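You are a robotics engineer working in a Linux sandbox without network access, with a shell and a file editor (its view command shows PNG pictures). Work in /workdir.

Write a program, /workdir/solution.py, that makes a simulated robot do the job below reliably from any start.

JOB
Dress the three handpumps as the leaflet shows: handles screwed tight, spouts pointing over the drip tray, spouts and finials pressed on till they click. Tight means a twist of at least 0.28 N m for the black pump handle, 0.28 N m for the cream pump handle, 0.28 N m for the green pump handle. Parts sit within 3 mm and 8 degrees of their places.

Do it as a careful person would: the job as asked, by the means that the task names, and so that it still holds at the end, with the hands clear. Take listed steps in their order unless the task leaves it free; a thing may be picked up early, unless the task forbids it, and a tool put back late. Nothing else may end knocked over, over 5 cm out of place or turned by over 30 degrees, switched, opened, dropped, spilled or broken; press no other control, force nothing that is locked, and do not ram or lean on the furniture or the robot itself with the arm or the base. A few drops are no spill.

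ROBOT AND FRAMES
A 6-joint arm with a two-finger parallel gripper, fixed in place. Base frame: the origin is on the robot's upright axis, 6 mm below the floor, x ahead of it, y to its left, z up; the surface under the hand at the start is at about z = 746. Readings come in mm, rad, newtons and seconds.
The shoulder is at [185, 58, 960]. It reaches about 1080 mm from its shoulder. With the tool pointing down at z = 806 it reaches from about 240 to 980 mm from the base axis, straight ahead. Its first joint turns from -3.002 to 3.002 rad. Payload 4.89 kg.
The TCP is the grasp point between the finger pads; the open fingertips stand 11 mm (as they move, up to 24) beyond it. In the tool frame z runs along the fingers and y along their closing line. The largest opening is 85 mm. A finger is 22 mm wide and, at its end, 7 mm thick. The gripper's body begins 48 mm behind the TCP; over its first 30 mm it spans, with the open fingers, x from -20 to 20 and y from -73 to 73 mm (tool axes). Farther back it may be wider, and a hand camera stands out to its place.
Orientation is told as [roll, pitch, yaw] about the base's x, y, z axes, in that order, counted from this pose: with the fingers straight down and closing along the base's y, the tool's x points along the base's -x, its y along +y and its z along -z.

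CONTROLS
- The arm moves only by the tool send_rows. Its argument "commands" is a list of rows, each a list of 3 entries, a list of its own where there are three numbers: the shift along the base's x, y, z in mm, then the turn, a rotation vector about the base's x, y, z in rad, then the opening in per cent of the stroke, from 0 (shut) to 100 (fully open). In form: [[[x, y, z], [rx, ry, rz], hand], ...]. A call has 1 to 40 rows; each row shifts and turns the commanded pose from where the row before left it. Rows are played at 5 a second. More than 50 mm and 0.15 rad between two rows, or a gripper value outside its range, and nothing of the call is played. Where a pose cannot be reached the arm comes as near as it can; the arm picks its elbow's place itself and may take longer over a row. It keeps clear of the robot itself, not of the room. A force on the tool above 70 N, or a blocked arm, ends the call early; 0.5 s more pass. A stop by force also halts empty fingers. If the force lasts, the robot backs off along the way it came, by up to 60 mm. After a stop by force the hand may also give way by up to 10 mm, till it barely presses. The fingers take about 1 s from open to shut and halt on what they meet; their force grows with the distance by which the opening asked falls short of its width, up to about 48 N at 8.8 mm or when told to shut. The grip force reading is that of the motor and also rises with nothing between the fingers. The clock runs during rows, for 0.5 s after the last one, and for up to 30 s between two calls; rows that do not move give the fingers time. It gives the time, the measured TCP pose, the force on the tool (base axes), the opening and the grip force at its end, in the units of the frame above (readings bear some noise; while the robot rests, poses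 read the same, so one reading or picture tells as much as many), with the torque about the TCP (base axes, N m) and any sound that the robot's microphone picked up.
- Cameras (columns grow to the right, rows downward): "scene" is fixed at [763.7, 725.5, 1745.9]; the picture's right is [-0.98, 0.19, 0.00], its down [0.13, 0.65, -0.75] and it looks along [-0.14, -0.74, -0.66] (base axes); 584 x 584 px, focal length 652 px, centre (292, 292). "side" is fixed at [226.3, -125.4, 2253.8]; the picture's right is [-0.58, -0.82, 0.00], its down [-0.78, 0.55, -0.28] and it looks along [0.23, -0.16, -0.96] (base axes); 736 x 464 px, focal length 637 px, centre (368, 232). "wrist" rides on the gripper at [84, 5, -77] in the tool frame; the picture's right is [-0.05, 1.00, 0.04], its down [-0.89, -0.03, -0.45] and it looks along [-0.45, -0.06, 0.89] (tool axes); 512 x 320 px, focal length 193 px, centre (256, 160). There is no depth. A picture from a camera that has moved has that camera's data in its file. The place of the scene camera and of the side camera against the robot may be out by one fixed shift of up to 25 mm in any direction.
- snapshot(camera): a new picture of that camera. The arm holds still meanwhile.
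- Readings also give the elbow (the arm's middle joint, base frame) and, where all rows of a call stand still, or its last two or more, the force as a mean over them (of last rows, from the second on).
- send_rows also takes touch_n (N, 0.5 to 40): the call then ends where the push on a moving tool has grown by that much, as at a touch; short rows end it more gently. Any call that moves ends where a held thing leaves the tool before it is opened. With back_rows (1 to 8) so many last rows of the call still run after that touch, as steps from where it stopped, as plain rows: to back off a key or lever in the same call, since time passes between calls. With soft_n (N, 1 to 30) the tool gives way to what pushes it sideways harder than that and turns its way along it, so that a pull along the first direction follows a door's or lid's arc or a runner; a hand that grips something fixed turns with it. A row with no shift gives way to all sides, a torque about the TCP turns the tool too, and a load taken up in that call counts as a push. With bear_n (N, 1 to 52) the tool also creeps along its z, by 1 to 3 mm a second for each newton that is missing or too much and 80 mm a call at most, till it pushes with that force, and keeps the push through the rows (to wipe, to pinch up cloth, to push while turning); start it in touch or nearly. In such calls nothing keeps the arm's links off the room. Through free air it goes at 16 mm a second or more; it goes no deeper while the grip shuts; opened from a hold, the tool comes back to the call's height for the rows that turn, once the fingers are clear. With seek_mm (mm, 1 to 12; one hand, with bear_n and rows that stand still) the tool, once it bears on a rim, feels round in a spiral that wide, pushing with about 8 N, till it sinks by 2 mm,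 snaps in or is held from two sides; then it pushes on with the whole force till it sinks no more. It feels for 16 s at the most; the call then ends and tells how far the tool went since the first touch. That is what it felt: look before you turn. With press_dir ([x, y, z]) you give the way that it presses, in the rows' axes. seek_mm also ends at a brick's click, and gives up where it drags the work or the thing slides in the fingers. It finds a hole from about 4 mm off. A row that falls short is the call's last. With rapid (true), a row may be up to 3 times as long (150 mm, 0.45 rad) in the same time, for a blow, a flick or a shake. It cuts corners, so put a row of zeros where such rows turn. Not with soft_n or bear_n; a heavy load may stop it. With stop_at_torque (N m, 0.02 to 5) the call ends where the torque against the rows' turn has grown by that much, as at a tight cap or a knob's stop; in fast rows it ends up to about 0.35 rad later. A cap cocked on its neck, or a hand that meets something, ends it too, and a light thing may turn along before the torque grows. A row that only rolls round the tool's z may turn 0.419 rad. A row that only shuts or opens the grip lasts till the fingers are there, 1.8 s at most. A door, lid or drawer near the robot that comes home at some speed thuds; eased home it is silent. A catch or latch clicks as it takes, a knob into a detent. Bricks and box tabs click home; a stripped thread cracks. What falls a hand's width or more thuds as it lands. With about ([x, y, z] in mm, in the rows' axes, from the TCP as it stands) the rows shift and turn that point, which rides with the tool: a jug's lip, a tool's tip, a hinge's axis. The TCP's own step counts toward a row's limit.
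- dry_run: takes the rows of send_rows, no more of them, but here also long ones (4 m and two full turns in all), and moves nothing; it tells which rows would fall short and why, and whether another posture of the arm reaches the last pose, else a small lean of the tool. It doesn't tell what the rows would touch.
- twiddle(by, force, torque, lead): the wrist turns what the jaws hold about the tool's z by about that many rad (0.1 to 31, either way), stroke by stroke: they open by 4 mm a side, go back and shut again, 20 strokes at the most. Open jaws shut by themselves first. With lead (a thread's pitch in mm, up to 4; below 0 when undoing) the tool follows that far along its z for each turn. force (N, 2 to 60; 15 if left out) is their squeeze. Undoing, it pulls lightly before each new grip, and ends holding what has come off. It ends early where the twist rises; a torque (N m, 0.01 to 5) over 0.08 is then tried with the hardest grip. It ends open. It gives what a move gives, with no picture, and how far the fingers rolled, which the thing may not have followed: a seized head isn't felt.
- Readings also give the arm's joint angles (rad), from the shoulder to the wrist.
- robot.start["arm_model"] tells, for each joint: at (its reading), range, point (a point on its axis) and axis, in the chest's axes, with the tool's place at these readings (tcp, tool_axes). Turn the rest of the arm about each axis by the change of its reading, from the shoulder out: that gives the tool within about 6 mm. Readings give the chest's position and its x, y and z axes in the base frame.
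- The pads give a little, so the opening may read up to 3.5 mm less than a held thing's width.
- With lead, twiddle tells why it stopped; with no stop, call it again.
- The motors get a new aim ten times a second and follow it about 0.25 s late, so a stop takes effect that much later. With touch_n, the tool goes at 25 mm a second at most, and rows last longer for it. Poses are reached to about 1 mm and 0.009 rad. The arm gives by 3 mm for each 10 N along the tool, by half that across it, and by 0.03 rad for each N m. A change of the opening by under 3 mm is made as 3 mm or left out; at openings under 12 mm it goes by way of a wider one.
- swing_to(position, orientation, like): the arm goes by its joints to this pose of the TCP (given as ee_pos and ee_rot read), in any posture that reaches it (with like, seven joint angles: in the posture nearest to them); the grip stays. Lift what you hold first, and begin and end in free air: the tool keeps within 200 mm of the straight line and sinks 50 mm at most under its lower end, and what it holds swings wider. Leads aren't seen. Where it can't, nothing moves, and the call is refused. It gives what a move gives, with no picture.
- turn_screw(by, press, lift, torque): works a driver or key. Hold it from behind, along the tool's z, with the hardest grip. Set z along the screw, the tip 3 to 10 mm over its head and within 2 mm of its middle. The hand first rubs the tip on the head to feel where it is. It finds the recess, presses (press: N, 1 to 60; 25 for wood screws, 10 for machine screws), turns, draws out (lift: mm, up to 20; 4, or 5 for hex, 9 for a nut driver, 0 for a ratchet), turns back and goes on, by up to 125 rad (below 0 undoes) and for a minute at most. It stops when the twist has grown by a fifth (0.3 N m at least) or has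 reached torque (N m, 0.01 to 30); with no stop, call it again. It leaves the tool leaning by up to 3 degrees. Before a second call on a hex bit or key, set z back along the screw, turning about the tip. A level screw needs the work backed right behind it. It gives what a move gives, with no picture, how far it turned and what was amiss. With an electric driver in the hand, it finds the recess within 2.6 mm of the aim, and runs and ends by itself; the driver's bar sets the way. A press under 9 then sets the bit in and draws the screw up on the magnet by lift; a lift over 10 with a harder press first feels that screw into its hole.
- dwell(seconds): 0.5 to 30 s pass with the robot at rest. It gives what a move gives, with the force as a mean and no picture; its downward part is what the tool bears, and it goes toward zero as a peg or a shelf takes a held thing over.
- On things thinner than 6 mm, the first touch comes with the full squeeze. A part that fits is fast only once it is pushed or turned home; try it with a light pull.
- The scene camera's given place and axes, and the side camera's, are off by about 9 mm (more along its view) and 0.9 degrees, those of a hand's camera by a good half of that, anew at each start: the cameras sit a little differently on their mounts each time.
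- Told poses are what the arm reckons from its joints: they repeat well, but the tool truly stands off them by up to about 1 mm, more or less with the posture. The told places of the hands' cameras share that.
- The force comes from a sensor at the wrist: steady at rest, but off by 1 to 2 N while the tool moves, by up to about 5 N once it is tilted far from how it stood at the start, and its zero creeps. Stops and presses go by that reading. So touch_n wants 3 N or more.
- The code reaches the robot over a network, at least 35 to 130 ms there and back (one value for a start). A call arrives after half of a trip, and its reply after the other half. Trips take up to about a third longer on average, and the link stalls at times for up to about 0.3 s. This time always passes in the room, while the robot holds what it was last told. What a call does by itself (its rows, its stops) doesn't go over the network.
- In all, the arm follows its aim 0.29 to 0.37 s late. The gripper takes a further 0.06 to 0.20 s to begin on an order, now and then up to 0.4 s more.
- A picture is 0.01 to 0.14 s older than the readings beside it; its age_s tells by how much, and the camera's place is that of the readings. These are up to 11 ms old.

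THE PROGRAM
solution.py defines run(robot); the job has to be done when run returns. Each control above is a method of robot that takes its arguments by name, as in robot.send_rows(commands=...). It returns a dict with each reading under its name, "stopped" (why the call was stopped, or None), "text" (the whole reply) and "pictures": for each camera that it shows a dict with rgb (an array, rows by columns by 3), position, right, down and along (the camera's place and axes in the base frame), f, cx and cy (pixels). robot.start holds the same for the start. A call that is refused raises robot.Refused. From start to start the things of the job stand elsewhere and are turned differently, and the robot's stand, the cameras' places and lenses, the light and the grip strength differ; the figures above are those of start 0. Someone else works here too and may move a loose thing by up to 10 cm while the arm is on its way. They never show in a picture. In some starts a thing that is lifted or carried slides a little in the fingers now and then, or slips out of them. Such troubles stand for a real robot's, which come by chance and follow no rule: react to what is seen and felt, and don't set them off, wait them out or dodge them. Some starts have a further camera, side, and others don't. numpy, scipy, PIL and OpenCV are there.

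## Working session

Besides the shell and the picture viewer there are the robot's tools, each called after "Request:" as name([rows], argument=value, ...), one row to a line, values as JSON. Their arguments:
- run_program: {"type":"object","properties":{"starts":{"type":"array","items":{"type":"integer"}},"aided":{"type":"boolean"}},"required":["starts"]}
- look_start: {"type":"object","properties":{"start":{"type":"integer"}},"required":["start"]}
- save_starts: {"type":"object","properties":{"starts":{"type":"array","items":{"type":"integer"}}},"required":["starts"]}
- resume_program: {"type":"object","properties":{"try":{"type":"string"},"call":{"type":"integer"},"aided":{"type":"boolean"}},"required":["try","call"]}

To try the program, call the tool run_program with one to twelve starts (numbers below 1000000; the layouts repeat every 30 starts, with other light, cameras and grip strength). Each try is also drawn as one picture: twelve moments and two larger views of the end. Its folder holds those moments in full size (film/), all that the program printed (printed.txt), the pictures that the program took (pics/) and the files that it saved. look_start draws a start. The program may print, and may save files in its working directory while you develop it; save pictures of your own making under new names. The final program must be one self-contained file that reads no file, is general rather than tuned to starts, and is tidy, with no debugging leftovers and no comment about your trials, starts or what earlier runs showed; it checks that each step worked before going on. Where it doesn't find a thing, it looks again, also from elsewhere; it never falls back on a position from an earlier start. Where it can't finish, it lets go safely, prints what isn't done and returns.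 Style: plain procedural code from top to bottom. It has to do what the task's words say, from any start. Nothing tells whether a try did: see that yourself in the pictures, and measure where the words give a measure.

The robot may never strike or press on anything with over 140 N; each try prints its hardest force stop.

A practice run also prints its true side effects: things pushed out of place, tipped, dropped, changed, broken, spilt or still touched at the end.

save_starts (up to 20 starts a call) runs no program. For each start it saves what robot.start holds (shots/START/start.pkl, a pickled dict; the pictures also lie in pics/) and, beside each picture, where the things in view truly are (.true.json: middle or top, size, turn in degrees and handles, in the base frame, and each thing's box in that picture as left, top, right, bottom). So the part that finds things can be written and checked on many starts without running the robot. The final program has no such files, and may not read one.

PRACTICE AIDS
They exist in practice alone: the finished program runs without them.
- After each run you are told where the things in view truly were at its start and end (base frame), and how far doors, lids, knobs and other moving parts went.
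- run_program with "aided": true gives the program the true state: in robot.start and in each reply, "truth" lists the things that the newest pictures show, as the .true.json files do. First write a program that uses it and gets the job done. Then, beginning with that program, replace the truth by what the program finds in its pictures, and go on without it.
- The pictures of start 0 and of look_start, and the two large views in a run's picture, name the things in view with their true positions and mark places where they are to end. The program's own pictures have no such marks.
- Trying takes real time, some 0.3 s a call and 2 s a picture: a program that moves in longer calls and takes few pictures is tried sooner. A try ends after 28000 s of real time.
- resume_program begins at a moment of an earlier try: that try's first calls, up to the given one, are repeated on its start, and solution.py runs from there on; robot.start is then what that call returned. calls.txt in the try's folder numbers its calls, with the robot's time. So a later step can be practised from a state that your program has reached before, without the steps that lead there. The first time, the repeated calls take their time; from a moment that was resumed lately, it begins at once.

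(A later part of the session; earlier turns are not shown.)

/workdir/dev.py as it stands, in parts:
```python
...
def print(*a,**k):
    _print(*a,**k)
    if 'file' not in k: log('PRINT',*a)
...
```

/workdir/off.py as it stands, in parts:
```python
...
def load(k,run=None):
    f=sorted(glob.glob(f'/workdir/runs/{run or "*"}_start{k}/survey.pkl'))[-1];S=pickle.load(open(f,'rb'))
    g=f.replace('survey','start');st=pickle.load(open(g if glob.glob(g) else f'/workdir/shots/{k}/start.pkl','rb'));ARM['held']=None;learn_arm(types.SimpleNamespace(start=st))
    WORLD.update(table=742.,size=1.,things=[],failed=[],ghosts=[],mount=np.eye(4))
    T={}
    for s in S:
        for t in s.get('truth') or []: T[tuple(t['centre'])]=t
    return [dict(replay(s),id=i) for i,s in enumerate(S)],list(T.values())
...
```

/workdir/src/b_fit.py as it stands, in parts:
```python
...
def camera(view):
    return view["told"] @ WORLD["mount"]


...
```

```bash
cd /workdir && cat src/h_work.py
```

```text
# ---------------------------------------------------------------- taking and putting

# A part's height over its seat at which it first meets it, below which it has entered, and below which it is home.
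ENTRIES = dict(tray=(7, 12, 2.3), grid=(16, 8, 2.5), spout=(17, 10, 5), collar=(43.5, 12, 4), clip=(58.5, 9.5, 4),
               ferrule=(42.5, 12.5, 4), handle=(14, 11.5, 10.5), finial=(9.5, 6, 5))
SNAPPING = ("spout", "finial")


def lower(thing, *targets):
    """Go through poses down to a part. Anything in the way speaks against the place that the part is believed to have."""
    poses = [p for leg in zip((ARM["aim"],) + targets, targets) for p in route(*leg, 5)]
    if not play(poses + poses[-1:], touch_n=6):
        trim(targets[-1])
    elif distance(ARM["tool"], targets[-1]) > 2:
        thing["score"] = 0
        raise RuntimeError(f"the hand met something on its way down to the {name(thing)}")


def let_go():
    """If the hand is at a part, open it and draw it back."""
    if ARM["leave"] is not None:
        thing, opening = ARM["leave"]
        ARM.update(held=None, leave=None)
        jaws(opening)
        move(backed_off(ARM["aim"], thing), 10)


def stayed(thing):
    return support(thing, [snap()]) > 0.3


def confirm(thing, view, strict, lenient):
    """Doubt a part's place if the picture does not bear it out. After two such doubts the part is judged leniently."""
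    if support(thing, [view]) < (strict if thing["doubts"] < 2 else lenient):
        thing.update(doubted=True, doubts=thing["doubts"] + 1)
        raise RuntimeError(f"the {name(thing)} is not where it was")


def check_on(thing):
    """Look whether a part and those around it still lie where they were, and refine its place by the new picture."""
    view = snap()
    settle(thing, thing["views"] + [view], (3, 2, 2))
    confirm(thing, view, 0.48, 0.3)
    thing["score"] = max(thing["score"], match(thing, [view], 3))
    for other in loose_parts():
        if gap_between(thing, other) < 180:
            confirm(other, view, 0.25, 0)


def grasp(plan):
    thing = plan["thing"]
    require(travel(backed_off(plan["tool"], thing), plan["opening"]), f"there is no way to the {name(thing)}")
    for shares in ((1, 0), (0,)):
        check_on(thing)
        tool = thing["pose"] @ inverse(plan["grip"])
        require(distance(tool, plan["tool"]) < 6, f"the {name(thing)} has shifted")
        ARM["leave"] = thing, plan["opening"]
        lower(thing, *(backed_off(tool, thing, share) for share in shares))
    thing["tare"] = weight()
    jaws(0)
    thing["score"] = float(abs(ARM["width"] + 1 - plan["width"]) < 4.5 and ARM["width"] >= 1)
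    require(thing["score"], f"the fingers did not close on the {name(thing)}")
    grip = inverse(ARM["tool"]) @ thing["pose"]
    grip = shifted(grip, -Y * carry(grip, np.array(plan["hold"][0]) * size(thing)))
    ARM.update(held=thing, grip=grip, touched=thing)
    thing.update(pose=ARM["tool"] @ grip, lay=thing["pose"], taken=grip, gripped=ARM["width"], pinched=plan["hold"][0],
                 sag=-ARM["tool"][2, :3], views=[], clicked=False, felt=False)


def lies_flat(rack):
    """Whether the rack still lies on the table, though perhaps nudged."""
    view = snap()
    if support(rack, [view]) < 0.35:
        fit(rack, [view], (2, 2, 0, 0, 0, 1), (8, 7, 6, 5, 4, 3))
    return support(rack, [view]) > 0.3


def lift(thing):
    """Lift the held part clear. A spout is set straight first, and rocked if the weight or the picture shows its rack clinging to it."""
    if thing["kind"] != "spout" or not upright(thing):
        move(shifted(ARM["aim"], 30 * Z), 5)
        return
    foot, rack = spot(thing, 9 * Z), things_of("spout rack")[0]
    straight = turned(ARM["aim"], np.cross(thing["pose"][:3, 2], Z), foot)
    for rock, heavy in ((0, 2.7), (1.5 * DEG, 3.2), (3 * DEG, 4)):
        move(straight, 3, touch_n=8)
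        rises = np.arange(ARM["aim"][2, 3] - straight[2, 3] + 1, 22, 1 if rock else 4)
        play([shifted(turned(straight, rock * turn(Z * rise) @ X, foot), Z * rise) for rise in rises])
        move(shifted(straight, 34 * Z), 5)
        if weight() - thing["tare"] < heavy and (rack["pose"] is None or lies_flat(rack)):
            return
    move(straight, 3, touch_n=8)
    let_go()
    raise RuntimeError("the spout did not come out of its rack")


def slide_match(thing, view, index):
    """How much of the outline lies on edges, counting those parts that tell of a slide between the pads."""
    _, slope, offset, clarity, length = edge_offsets(thing, view, index, 2)
    weight = length * np.sqrt(1.001 - (unit(slope) @ ARM["tool"][:3, 1]) ** 2)
    return (weight * clarity * np.exp(-offset ** 2)).sum() / (weight.sum() + 5)


def look_in_hand(thing, missed=()):
    """See whether the held part has sunk or turned between the pads, and correct the grip where the picture clearly shows it.

    Grips like those with which the part has missed its seat count as less likely.
    """
    view, tool = snap(), ARM["tool"]
    taken = dict(thing, pose=tool @ thing["taken"])
    pads = pose(spot(taken, thing["pinched"]), tool[:3, :3])
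    step = 3.5 / np.linalg.norm(carry(inverse(pads), skin(taken))[:, ::2], axis=1).max()
    turns = step * np.arange(-int(15 * DEG / step), int(15 * DEG / step) + 1)
    downs = [-Z] + [tool[:3, :3] @ thing["sag"]] * int(tool[2, :3] @ thing["sag"] > -0.9)
    guesses, fits = [(0.0, taken["pose"]), (0.02, thing["pose"])], [(-0.2, thing["pose"])]
    for angle, slide in itertools.product(turns, [0 * Z] + [down * far for down in downs for far in (3, 6, 9)]):
        thing["pose"] = shifted(turned(taken["pose"], tool[:3, 1] * angle, pads[:3, 3]), slide)
        fit(thing, [view], (0.25, 0.1, 0.25, 0, 5 * step, 0), (3, 2, 2), pads)
        moved = np.hypot(np.linalg.norm(slide), angle / DEG)
        guesses.append((0.13 + 0.008 * moved, thing["pose"]) if moved else (0.0, thing["pose"]))
    for doubt, thing["pose"] in guesses:
        index = outline(thing, view, [])
        misses = sum(np.hypot(*(tool @ grip - thing["pose"])[:2, 3]) < 4 for grip in missed)
        if len(index) > 4:
            fits.append((slide_match(thing, view, index) - doubt - 0.07 * misses, thing["pose"] if doubt else taken["pose"]))
    thing["pose"] = max(fits, key=first)[1]
    ARM["grip"] = inverse(tool) @ thing["pose"]


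def height_over(thing, goal):
    return (thing["pose"][2, 3] - goal[2, 3]) / size(thing)


def walls_felt(way, force):
    """The tool's poses just short of the walls that the held part meets when it is eased up and shifted to either side."""
    begin, found = shifted(ARM["tool"], Z), []
    move(begin, 5)
    for step in np.outer((1, -1), unit(way * [1, 1, 0])):
        if move(shifted(begin, 8 * step), 1.5, touch_n=force):
            found.append(shifted(ARM["tool"], -1.5 * step))
        move(begin, 5)
    return found


def in_recess(tray):
    """Whether the tray lies between both ends of its recess; it is left midway. An end that rests on the rim is drawn off it."""
    ends = walls_felt(tray["pose"][:3, 0], 7)
    if len(ends) == 1:
        move(ends[0], 2.5)
        move(shifted(ends[0], -10 * Z), 2.5, touch_n=9)
        ends = walls_felt(tray["pose"][:3, 0], 7)
    if len(ends) == 2:
        move(shifted(ends[0], (ends[1] - ends[0])[:3, 3] / 2), 2.5)
    return len(ends) == 2


def taken_in(thing, goal):
    """Whether the part that was let down is in its seat rather than on or beside it. The tray and the grid have play, and are centred."""
    if height_over(thing, goal) > ENTRIES[thing["kind"]][1]:
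        return False
    if thing["kind"] in ("tray", "grid"):
        trim(at_height(goal @ inverse(ARM["grip"]), ARM["tool"][2, 3] + 0.7))
    if thing["kind"] == "spout" and depth_in(things_of("plinth")[0], goal[None, :3, 3])[0] > 0:
        return len(walls_felt(ARM["tool"][:3, 1], 4)) == 2
    return thing["kind"] != "tray" or in_recess(thing)


def feel_for_hole(thing, goal, reach):
    """Search round the goal: with a handle, which its thread stops dead, by light taps; with other parts by sliding on the rim."""
    if thing["kind"] != "handle":
        play([ARM["aim"]] * 5, bear_n=8, seek_mm=reach, press_dir=[0, 0, -1])
        return
    centre = at_height(goal @ inverse(ARM["grip"]), ARM["tool"][2, 3] + 3)
    for k in range(1, 4 * reach + 1):
        over = shifted(centre, turn(Z * 2.4 * k) @ X * np.sqrt(k * reach) / 2)
        if play([at_height(ARM["aim"], over[2, 3]), over, over], touch_n=8):
            return
        move(shifted(over, -10 * Z), 2, touch_n=9)
        if ARM["tool"][2, 3] < over[2, 3] - 6:
            return


def insert(thing, goal):
    """Bring the held part over its seat and let it down by feel."""
    meets, _, home = ENTRIES[thing["kind"]]
    above, missed = shifted(goal, Z * (meets * size(thing) + 7)), []
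    for reaches in ((3, 5), (5,), (5, 9)):
        for look in (True, False):
            if not move(above @ inverse(ARM["grip"]), 5, touch_n=5):
                trim(above @ inverse(ARM["grip"]))
            if look:
                look_in_hand(thing, missed)
        for reach in (0,) + reaches:
            if reach:
                feel_for_hole(thing, goal, reach)
            touched = move(shifted(ARM["aim"], Z * (goal[2, 3] - thing["pose"][2, 3] - 9)), 2.5, touch_n=4)
            require(height_over(thing, goal) < meets + 15, f"something is in the way of the {name(thing)}")
            if not touched or height_over(thing, goal) < home:
                break
        thing["felt"] = bool(touched) and taken_in(thing, goal)
        if thing["felt"]:
            return
        missed.append(ARM["grip"])
        move(shifted(ARM["aim"], Z * (above[2, 3] + 10 - thing["pose"][2, 3])), 5)
    raise RuntimeError(f"the {name(thing)} did not go into its seat")


def press(thing):
    """Push straight down, harder and harder and giving way sideways, till the part clicks; then ease off."""
    begin = ARM["tool"]
    for _ in range(14):
        if thing["clicked"] or ARM["force"][2] > 58 or distance(begin, ARM["tool"]) > 7:
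            break
        move(shifted(ARM["aim"], [*(0.12 * ARM["force"][:2]), -min((63 - ARM["force"][2]) / 3.3, 5)]), 2.6)
    move(ARM["tool"], 5)


def put(plan, goals):
    """Carry the held part to the plan's goal, or to another of the goals if it has slid too far for that, and leave it there."""
    thing = plan["thing"]
    for _ in range(3):
        require(travel(plan["goal"] @ inverse(ARM["grip"]), 0), f"there is no way for the {name(thing)}")
        look_in_hand(thing)
        if distance(inverse(plan["grip"]), inverse(ARM["grip"])) < 3 and np.linalg.norm(turn_between(plan["grip"], ARM["grip"])) < 3 * DEG:
            break
        plan = best_goal(dict(plan, grip=ARM["grip"]), goals, scenery(neighbours(thing)), {})
        require(plan["cost"] < np.inf, f"the {name(thing)} has slid too far in the fingers")
    ARM["leave"] = thing, plan["release"]
    if "seat" in plan or thing["kind"] == "spout" and plan["goal"][2, 2] > 0.99:
        insert(thing, plan["goal"])
    elif not move(shifted(plan["goal"], 12 * Z) @ inverse(ARM["grip"]), 5, touch_n=5):
        move(shifted(ARM["aim"], -40 * Z), 2.5, touch_n=4)
    if "seat" in plan and thing["kind"] in SNAPPING:
        thing["presses"] = 0
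        press(thing)
    let_go()
    thing["pose"] = shifted(plan["goal"], 6 * Z) if "seat" in plan and thing["kind"] == "handle" else plan["goal"]
    require(stayed(thing), f"the {name(thing)} is not where it was put")


# ---------------------------------------------------------------- fastening

def hand_over(thing, height, roll, opening):
    """Lower the upright hand over a part on a pump till the TCP is at this height on it, with the last joint at this angle."""
    tool = hand_pose(thing["pose"][:3, 3] + Z * height, 0)
    tool = rolled(tool, roll - posture(tool)[0][5])
    require(travel(tool, opening), f"there is no way to the {name(thing)}")
    ARM["leave"] = thing, opening
    lower(thing, tool)
    return tool


def screw_tight(handle):
    """Spin a handle down its thread in long strokes from above, then tighten it by the twist that the wrist feels."""
    width = 38 * size(handle)
    begin = hand_over(handle, 116 * size(handle) + fingertip(width), -2.7, width + 20)
    for _ in range(9):
        jaws(0)
        require(abs(ARM["width"] - width) < 6, f"the fingers did not close on the {name(handle)}")
        stopped = play([rolled(ARM["aim"], 0.15 * k) for k in range(1, 37)], bear_n=6, stop_at_torque=0.25)
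        if stopped:
            stopped = note(ARM["robot"].twiddle(by=3, force=40, torque=0.45))["stopped"]
        jaws(width + 20)
        if "rose to the torque" in str(stopped):
            return let_go()
        back = -2.7 - posture(ARM["aim"])[0][5]
        play([rolled(ARM["aim"], back * k / 15) for k in range(1, 16)], rapid=True)
        move(begin, 5)
        trim(begin)
    raise RuntimeError(f"the {name(handle)} did not get tight")


def press_home(thing):
    """Press a spout by its nut, or a finial with the shut fingertips."""
    if thing["kind"] == "spout":
        plan = best_plan(thing, None, neighbours(thing), HOLDS["spout"][:1])
        require(plan["cost"] < np.inf, "the hand does not get at the spout's nut")
        grasp(plan)
    else:
        ARM["touched"] = thing
        hand_over(thing, 29 * size(thing) + fingertip(0) + 10, 0, 0)
        move(shifted(ARM["aim"], -16 * Z), 2.5, touch_n=4)
    thing["presses"] += 1
    press(thing)
    let_go()
    require(thing["clicked"], f"the {name(thing)} did not click")


def feel_level(thing):
    """Touch the tray or the grid near both ends, to be sure that it lies as deep as it should."""
    floor = LEDGES[thing["kind"]]
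    for x in (-115, 115):
        plan = best_plan(thing, None, neighbours(thing), [((x * share, 0, floor + 14), None, 0, 0, 9 - 9 * share) for share in (1, 0.6)])
        if plan["cost"] < np.inf and travel(plan["tool"], plan["opening"]):
            ARM["leave"] = thing, plan["opening"]
            if not move(plan["tool"], 5, touch_n=6):
                move(shifted(plan["tool"], -26 * Z), 2, touch_n=5)
            height = lowest(ARM["tool"], ARM["width"]) - spot(thing, floor * Z)[2]
            let_go()
            thing["felt"] = abs(height) < (3 if thing["doubts"] < 2 else 4.5)
            thing["doubts"] += not thing["felt"]
            require(thing["felt"], f"the {name(thing)} does not lie level in its seat")


def seated(thing, seat):
    """Whether a part sits in a seat, though perhaps not yet fastened. For the tray and the grid, pictures alone do not tell."""
    if thing["shape"] is not seat["shape"] or thing["kind"] in ("tray", "grid") and not thing["felt"]:
        return False
    off = min(np.linalg.norm(turn_between(thing["pose"], goal)) for goal in seat_poses(seat))
    return (np.linalg.norm((thing["pose"] - seat["pose"])[:2, 3]) < 5 and off < (12 if thing["kind"] in ROUND else 6) * DEG
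            and height_over(thing, seat["pose"]) < ENTRIES[thing["kind"]][1])


# ---------------------------------------------------------------- the job

def free_hand(seats):
    """Put what the hand still holds on a free place, or else down where it is, and draw the hand back."""
    thing = ARM["held"]
    if thing is None:
        return let_go()
    held = dict(thing=thing, grip=ARM["grip"], width=ARM["width"], cost=0)
    thing["doubted"] = True
    for rise, rests in itertools.product((0, 5, 14), set_down_rests(thing)):
        for places in parking_places(thing, rests, seats):
            goals = [shifted(place, Z * rise) for place in places]
            plan = best_goal(held, goals, scenery(neighbours(thing)), {})
            if plan["cost"] < np.inf:
                return put(plan, goals)
    leave_here()


def leave_here():
    """Let what the hand holds down till it rests on something, and let go."""
    if ARM["held"] is not None:
        move(shifted(ARM["aim"], Z * (WORLD["table"] - 5 - skin(ARM["held"])[:, 2].min())), 5, touch_n=4)
    let_go()


def work_on(seat, seats):
    """Make one move toward filling a seat. A part is in doubt while it is handled, and is looked for if that went wrong."""
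    free_hand(seats)
    for thing in WORLD["things"]:
        if thing.get("doubted") or thing["pose"] is None and thing["shape"] is seat["shape"]:
            look_again(thing, seats)
    thing = next((part for part in loose_parts() if seated(part, seat) and (part["clicked"] or part["presses"] < 2)), None)
    if thing is not None:
        thing["doubted"] = True
        if thing["kind"] in ("tray", "grid"):
            thing["pose"] = seat["pose"]
            feel_level(thing)
        elif thing["kind"] == "handle":
            screw_tight(thing)
        elif thing["kind"] in SNAPPING and not thing["clicked"]:
            press_home(thing)
        thing.update(pose=seat["pose"], mounted=True, doubted=False)
        seat["part"] = thing
        return
    plan = next_move(seat, seats)
    for thing in loose_parts():
        thing["doubted"] = thing is plan["thing"] if plan["cost"] < np.inf else thing["shape"] is seat["shape"]
    require(plan["cost"] < np.inf, "no such part lies where the hand can take it")
    WORLD["failed"] += [plan["tool"], plan["goal"] @ inverse(plan["grip"])]
    grasp(plan)
    lift(plan["thing"])
    put(plan, seat_poses(seat) if "seat" in plan else [plan["goal"]])
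    del WORLD["failed"][-2:]
    plan["thing"]["doubted"] = "seat" not in plan


def attempt(step, *arguments):
    """Carry out a step. Tells whether it went without trouble."""
    try:
        step(*arguments)
    except (RuntimeError, ARM["robot"].Refused) as trouble:
        print(f"Trouble: {trouble}.")
        return False
    return True


def fill(seat, seats):
    """Get a part into a seat and fasten it. Tells whether that was done."""
    troubles = 0
    for _ in range(30):
        if "part" not in seat and troubles < 14:
            troubles += not attempt(work_on, seat, seats)
    return "part" in seat


def inspect(seats):
    """Look at the pumps from three sides; a seat whose part does not show there counts as empty."""
    plinth, views = things_of("plinth")[0], []
    for side in (-90, 0, 90):
        views += picture_of(spot(plinth, (0, 50, 120)), heading(plinth["pose"][:3, 1]) + side * DEG, 40, 320)
    for seat in seats:
        if "part" in seat and support(seat["part"], views) < 0.25:
            del seat["part"]


def run(robot):
    learn_arm(robot)
    home, seats = at_radius(ARM["tool"], 420), []
    if not any(attempt(survey, seats) for _ in range(3)):
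        print("Not done: no part is fitted.")
        return
    for seat in seats:
        if not fill(seat, seats):
            break
    if not attempt(free_hand, seats):
        attempt(leave_here)
    attempt(inspect, seats)
    attempt(travel, at_height(home, WORLD["table"] + 430), 85)
    undone = [name(seat) for seat in seats if "part" not in seat]
    print("Not done: " + ", ".join(undone) + "." if undone else "The three pumps are dressed.")
```

```bash
cd /workdir && export OMP_NUM_THREADS=1 OPENBLAS_NUM_THREADS=1; cat > t35.py <<'E'
from off import *
V,T=load(52,'024')
for i,v in enumerate(V): print(i,v['tool'][:3,3] if 'tool' in v else camera(v)[:3,3])
E
python3 t35.py; (timeout 250 python3 t32.py k 85 > v/o85.txt 2>&1 &  timeout 250 python3 t32.py k 86 > v/o86.txt 2>&1; wait); cat v/o85.txt v/o86.txt
```

```text
0 [  12.4 -719.8 1202.2]
1 [ 221.3 -703.9 1202.4]
2 [ 416.6 -627.9 1202.4]
3 [ 581.4 -499.9 1202.1]
4 [ 702.8 -328.3 1202.4]
5 [ 770.2 -131.1 1202.4]
6 [ 778.5   78.2 1202.7]
7 [ 542.3  144.5 1201.9]
8 [ 558.3  -66.8 1202.1]
9 [ 486.9 -265.3 1202.6]
10 [ 340.3 -417.2 1202.5]
11 [ 144.2 -494.8 1202.6]
12 [ 758.7  183.5 1201.7]
13 [ 781.9  -24.4 1202.1]
14 [ 744.1 -230.  1202.2]
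15 [ 649.5 -417.1 1202.3]
16 [ 505.6 -567.9 1202. ]
17 [ 324.  -671.7 1202.1]
18 [ 119.9 -718.5 1202.1]
19 [  38.6 -502.  1202.5]
20 [ 246.7 -466.9 1202.1]
21 [ 421.8 -348.7 1202. ]
22 [ 534.2 -170.  1202.1]
23 [ 562.4   39.3 1202.2]
24 [ 654.6 -478.7 1038.1]
25 [ 767.7 -254.2  968.1]
26 [ 510.4 -302.7  929.6]
27 [ 452.2 -557.9  967.7]
28 [ 669.  -443.  1038.2]
85 first -8.0 table err 0.1 close 0.59 min 0.52 [ 1.  6. -6.] tra 0.5 gri 0.7 col 1.0 fer 0.7 fin 0.5 han 2.5  low [('spout rack', 0.42), ('tray', 0.42), ('finial', 0.42), ('red clip', 0.39), ('cream handle', 0.38), ('green handle', 0.39)]
86 first 3.7 table err 0.1 close 0.59 min 0.50 [-1.  4.  6.] tra 1.3 gri 0.5 col 0.6 fer 0.8 fin 1.6 han 2.3 ['collar'] low [('finial', 0.45), ('finial', 0.44), ('finial', 0.33), ('red clip', 0.4), ('cream handle', 0.44), ('green handle', 0.41)]
```

```bash
cd /workdir && mkdir -p bak/11 && cp src/*.py dev.py bak/11/ && cat mk.sh && sh mk.sh && python3 -c "import solution" && cat dev.py | head -150
```

```text
cd /workdir; (cat src/[a-w]_*.py; echo; echo "RESUME=${1:-None}"; cat dev.py; echo "$2") > solution.py; python3 -c "import ast;ast.parse(open('solution.py').read())"


# ======== development logging (not part of the final program)
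import pickle,time,sys,os,types
np.set_printoptions(suppress=True,linewidth=200,precision=1)
DEV=dict(n=0,calls=0,truth=None,clock=0,shots=[],view=None,log=open('log.txt','w'),pic=0)
def log(*a): print('%4d %6.1f'%(DEV['calls'],DEV['clock']),*a,file=DEV['log'],flush=True)
_print=print
def print(*a,**k):
    _print(*a,**k)
    if 'file' not in k: log('PRINT',*a)
class Proxy:
    def __init__(s,r): s.r=r
    def __getattr__(s,k): return getattr(s.r,k)
    def snapshot(s,camera):
        q=s.r.snapshot(camera=camera);DEV['calls']+=1;DEV['truth']=q.get('truth')
        sh=dict(pic=q['pictures']['wrist'],tool=ARM['tool'],width=ARM['width'],truth=q.get('truth'))
        if 'filling' not in DEV:
            DEV['id']=len(DEV['shots']);DEV['shots'].append(sh);pickle.dump(DEV['shots'],open('survey.pkl','wb'))
        else:
            DEV['id']=DEV['calls']+1000;pic=dict(sh['pic'],rgb=cv2.imencode('.jpg',np.asarray(sh['pic']['rgb'],np.uint8),[cv2.IMWRITE_JPEG_QUALITY,97,cv2.IMWRITE_JPEG_SAMPLING_FACTOR,cv2.IMWRITE_JPEG_SAMPLING_FACTOR_444])[1])
            pickle.dump(dict(sh,pic=pic,state=state()),open('shots.pkl','ab'))
        return q
    def call(s,f,k):
        r=f(**k);DEV['calls']+=1;DEV['clock']=r['clock'];c=k.pop('commands',None)
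        log('    .',(len(c),np.sum([a[0] for a in c],0)) if c else 'twiddle',k or '','p',r['ee_pos'],'F',r['ft_force'],'T',r['wrist_torque'],'w',r['grip_width'],(r['stopped'] or '')[:75],r.get('heard') or '',r.get('fingers rolled',''),'SHORT' if 'short' in r['text'] else '')
        for l in r['text'].splitlines():
            if 'leant' in l: log('PRINT LEANT',l)
            if 'hardest press' in l: DEV['press']=l[-6:]
        return r
    def send_rows(s,**k): return s.call(s.r.send_rows,k)
    def dwell(s,**k): return s.call(s.r.dwell,k)
    def twiddle(s,**k): return s.call(s.r.twiddle,k)
def state():
    ix=lambda x:next((i for i,t in enumerate(WORLD['things']) if t is x),None)
    return dict(n=DEV['calls'],world={a:b for a,b in WORLD.items() if a not in('things','shapes','seats','first views','first finds')},firsts=[(t['kind'],t['colour'],t['pose']) for t in WORLD.get('first finds',[])],things=[dict({a:b for a,b in t.items() if a!='shape'},views=[v['id'] for v in t['views']]) for t in WORLD['things']],
                thing=ix(DEV.get('thing')),held=ix(ARM['held']),arm={a:ARM[a] for a in('grip','opening','aim')},seats=[ix(q.get('part')) for q in DEV.get('seats',[])],tag=DEV.get('tag'))
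def terr(t):
    c=[q for q in DEV['truth'] or [] if q['name'].split()[-1]==t['kind'] and (t['colour'] or '') in q['name']]
    if not c or t['pose'] is None: return ''
    q=min(c,key=lambda q:np.linalg.norm(middle(t)-q['centre']));e=q['centre']-middle(t)
    return 'TRUE-est(tool) %s tilt %s/%.0f yaw %.0f'%(e@ARM['tool'][:3,:3],q.get('tilt'),np.arccos(min(1,t['pose'][2,2]))/DEG,wrap(q['yaw']*DEG-heading(t['pose'][:3,0]))/DEG) if np.linalg.norm(e)<40 else ''
def wrapf(n,after=None,before=None):
    f=globals()[n]
    def g(*a,**k):
        b=before(*a,**k) if before else None;r=None
        try:
            r=f(*a,**k);return r
        finally:
            if after: after(r,b,*a,**k)
    globals()[n]=g
def keep(r,b): DEV['view']=r;DEV['recent']=DEV.get('recent',[])[-3:]+[r];r['id']=DEV['id']
wrapf('snap',keep)
def pre(tag):
    def f(t,*a,**k): DEV['thing']=t;DEV['tag']=tag;return t['pose']
    return f
def fitted(tag):
    def f(r,b,t,*a,**k):
        DEV['tag']=None
        if t['pose'] is None or b is None: return
        if tag=='inhand' and distance(b,t['pose'])>.01: log('SLID',name(t),(middle(t)-middle(dict(t,pose=b)))@ARM['tool'][:3,:3],terr(t))
        R=ARM['tool'][:3,:3];v=DEV['view']
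        log(tag,name(t),'moved(tool)',(middle(t)-middle(dict(t,pose=b)))@R,turn_between(b,t['pose'])@R/DEG,'edge %.2f paint %.2f'%(edge_match(t,[v],3,.6),paint_match(t,[v],.6)),terr(t))
    return f
for n,g in (('check_on','check'),('look_in_hand','inhand'),('stayed','stayed')): wrapf(n,fitted(g),pre(g))
def leanof(t): return '%d%s'%(round(np.arccos(min(1,-t[2,2]))/DEG),'-' if t[2,0]>.05 else '')
wrapf('next_move',lambda p,b,*a:log('PLAN',p and p['cost']<np.inf and '%s %s c%.0f %s/%s hold %s open %.0f/%.0f r %.0f cpu %.0f'%(name(p['thing']),'seat' if 'seat' in p else 'ASIDE',p['cost'],leanof(p['tool']),leanof(p['goal']@inverse(p['grip'])),p['hold'][0],p['opening'],p['release'],radius_of(p['tool'][:3,3]),time.process_time()-b)),lambda *a:time.process_time())
def relto(r,b,t,goal,*a): log('INSERTED',name(t),(t['pose']-goal)[:3,3]@ARM['tool'][:3,:3]*0+(t['pose']-goal)[:3,3],turn_between(goal,t['pose'])/DEG)
wrapf('insert',relto)
wrapf('weight',lambda r,b:ARM['held'] and log('WEIGHT %.2f'%(r-ARM['held']['tare'])))
wrapf('walls_felt',lambda r,b,w,f:log('WALLS',name(ARM['held'] or dict(kind='?',colour='')),np.array([(q-b)[:3,3]@w for q in r or []])),lambda w,f:ARM['tool'])
def prelevel(t): DEV['level']=t
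wrapf('feel_level',lambda r,b,t:DEV.pop('level'),prelevel)
wrapf('let_go',None,lambda:'level' in DEV and log('LEVEL',DEV['level']['kind'],'%.1f'%(lowest(ARM['tool'],ARM['width'])-spot(DEV['level'],LEDGES[DEV['level']['kind']]*Z)[2]),leanof(ARM['tool'])))
def reviewed(r,b,*a):
    log('REVIEW',[(name(t),None if t['pose'] is None else middle(t).round().tolist(),round(float(t.get('score',0)),2)) for t,p in zip(WORLD['things'],b) if p is None or t['pose'] is None or distance(p,t['pose'])>4])
wrapf('look_again',reviewed,lambda *a:[t['pose'] for t in WORLD['things']])
def prefill(seat,seats):
    log('FILL',name(seat),seat['place']);DEV.update(filling=1,seats=seats);pickle.dump(state(),open('fills.pkl','ab'))
wrapf('fill',None,prefill)
def inspected(r,b,seats):
    V=DEV['recent'][-3:];log('INSPECT',[(name(q)[:9],round(float(support(q['part'],V)),2)) for q in seats if 'part' in q])
wrapf('inspect',inspected)
def many(f):
    f=open(f,'rb');out=[]
    try:
        while 1: out.append(pickle.load(f))
    except Exception: return out
def resumed(seats):
    note(DEV['now'])
    d='/workdir/runs/'+RESUME[0];shots={s['state']['n']:s for s in many(d+'/shots.pkl')};sv=pickle.load(open(d+'/survey.pkl','rb'));cache={}
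    st=max([s['state'] for s in shots.values()]+many(d+'/fills.pkl')[::-1],key=lambda s:(s['n']<=RESUME[1],s['n'],sum(q is not None for q in s['seats'])))
    DEV['shots']=sv;pickle.dump(sv,open('survey.pkl','wb'));DEV['calls']=RESUME[1]
    def view(i):
        if i not in cache:
            s=sv[i] if i<1000 else shots[i-1000];pic=s['pic'] if i<1000 else dict(s['pic'],rgb=cv2.imdecode(s['pic']['rgb'],1));keep=dict(ARM)
            if i>=1000: pickle.dump(s,open('shots.pkl','ab'))
            ARM.update(robot=types.SimpleNamespace(snapshot=lambda camera:dict(pictures=dict(wrist=pic))),tool=s['tool'],width=s['width']);DEV['id']=i;cache[i]=snap();ARM.update(keep)
        return cache[i]
    WORLD.update(st['world']);WORLD['things']=T=[{'score':.6,**make_thing(a['kind'],a['colour']),**a,'views':[view(i) for i in a['views']]} for a in st['things']]
    seats+=list_seats(T[0],CLIPS,HANDLES);WORLD['first views']=[view(i) for i in range(12)];WORLD['first finds']=[make_thing(*a) for a in st.get('firsts',[])]
    for q,i in zip(seats,st['seats']):
        if i is not None: q['part']=T[i]
    for t in T:
        if t.get('doubted'): ARM['leave']=t,ARM['width']+28
    ARM['opening']=ARM['width'];del seats[RESUME[2]:]
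def last_seat(thing,seats,f=last_seat): return f(thing,seats) if any(q['shape'] is thing['shape'] for q in seats) else 0
DROP={}
def dropper(r,b,t):
    if DROP.get(t['kind']) and ARM['held'] is t:
        DROP[t['kind']]-=1;rng=np.random.default_rng(DEV['calls']);h=rng.uniform(0,40);a=rng.uniform(0,30)*(.2 if t['kind'] in('tray','grid','handle') else 1)
        to=turned(shifted(ARM['aim'],h*Z),a*DEG*turn(Z*rng.uniform(0,7))@X,middle(t));cl=scenery(neighbours(t))['cloud']
        if not reachable(to) or hand_gaps(to,ARM['width']+8,cl).min()<5 or lowest(to,85)<WORLD['table']+5: to=shifted(ARM['aim'],h*Z);a=0
        move(to,10);ARM['held']=None;jaws(ARM['width']+8);raise RuntimeError('INJECTED drop of %s %.0f mm %.0f deg'%(name(t),h+30,a))
wrapf('lift',dropper)
BIAS={}
def biased(r,b,plan):
    t=plan['thing']
    if BIAS.get(t['kind']) and ARM['held'] is t:
        v=np.array(BIAS[t['kind']].pop(0),float);t['pose']=t['pose']@pose(v[:3],turn(v[3:]*DEG));ARM['grip']=t['taken']=inverse(ARM['tool'])@t['pose'];log('PRINT BIASED',v)
wrapf('grasp',biased)
if RESUME: survey=resumed
_run=run
def run(robot):
    t0=time.time()
    robot=Proxy(robot)
    if RESUME:
        DEV['now']=robot.start;robot.start=pickle.load(open('/workdir/runs/'+RESUME[0]+'/start.pkl','rb'))
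    pickle.dump(dict(robot.start),open('start.pkl','wb'))
    _run(robot)
    P=things_of('plinth')[0];pickle.dump(state(),open('end.pkl','wb'))
    _print('plinth',P['pose'][:3,3],'yaw %.1f'%(heading(P['pose'][:3,0])/DEG),'s %.3f'%WORLD['size'],'real %.0f'%(time.time()-t0),DEV.get('press',''))
```

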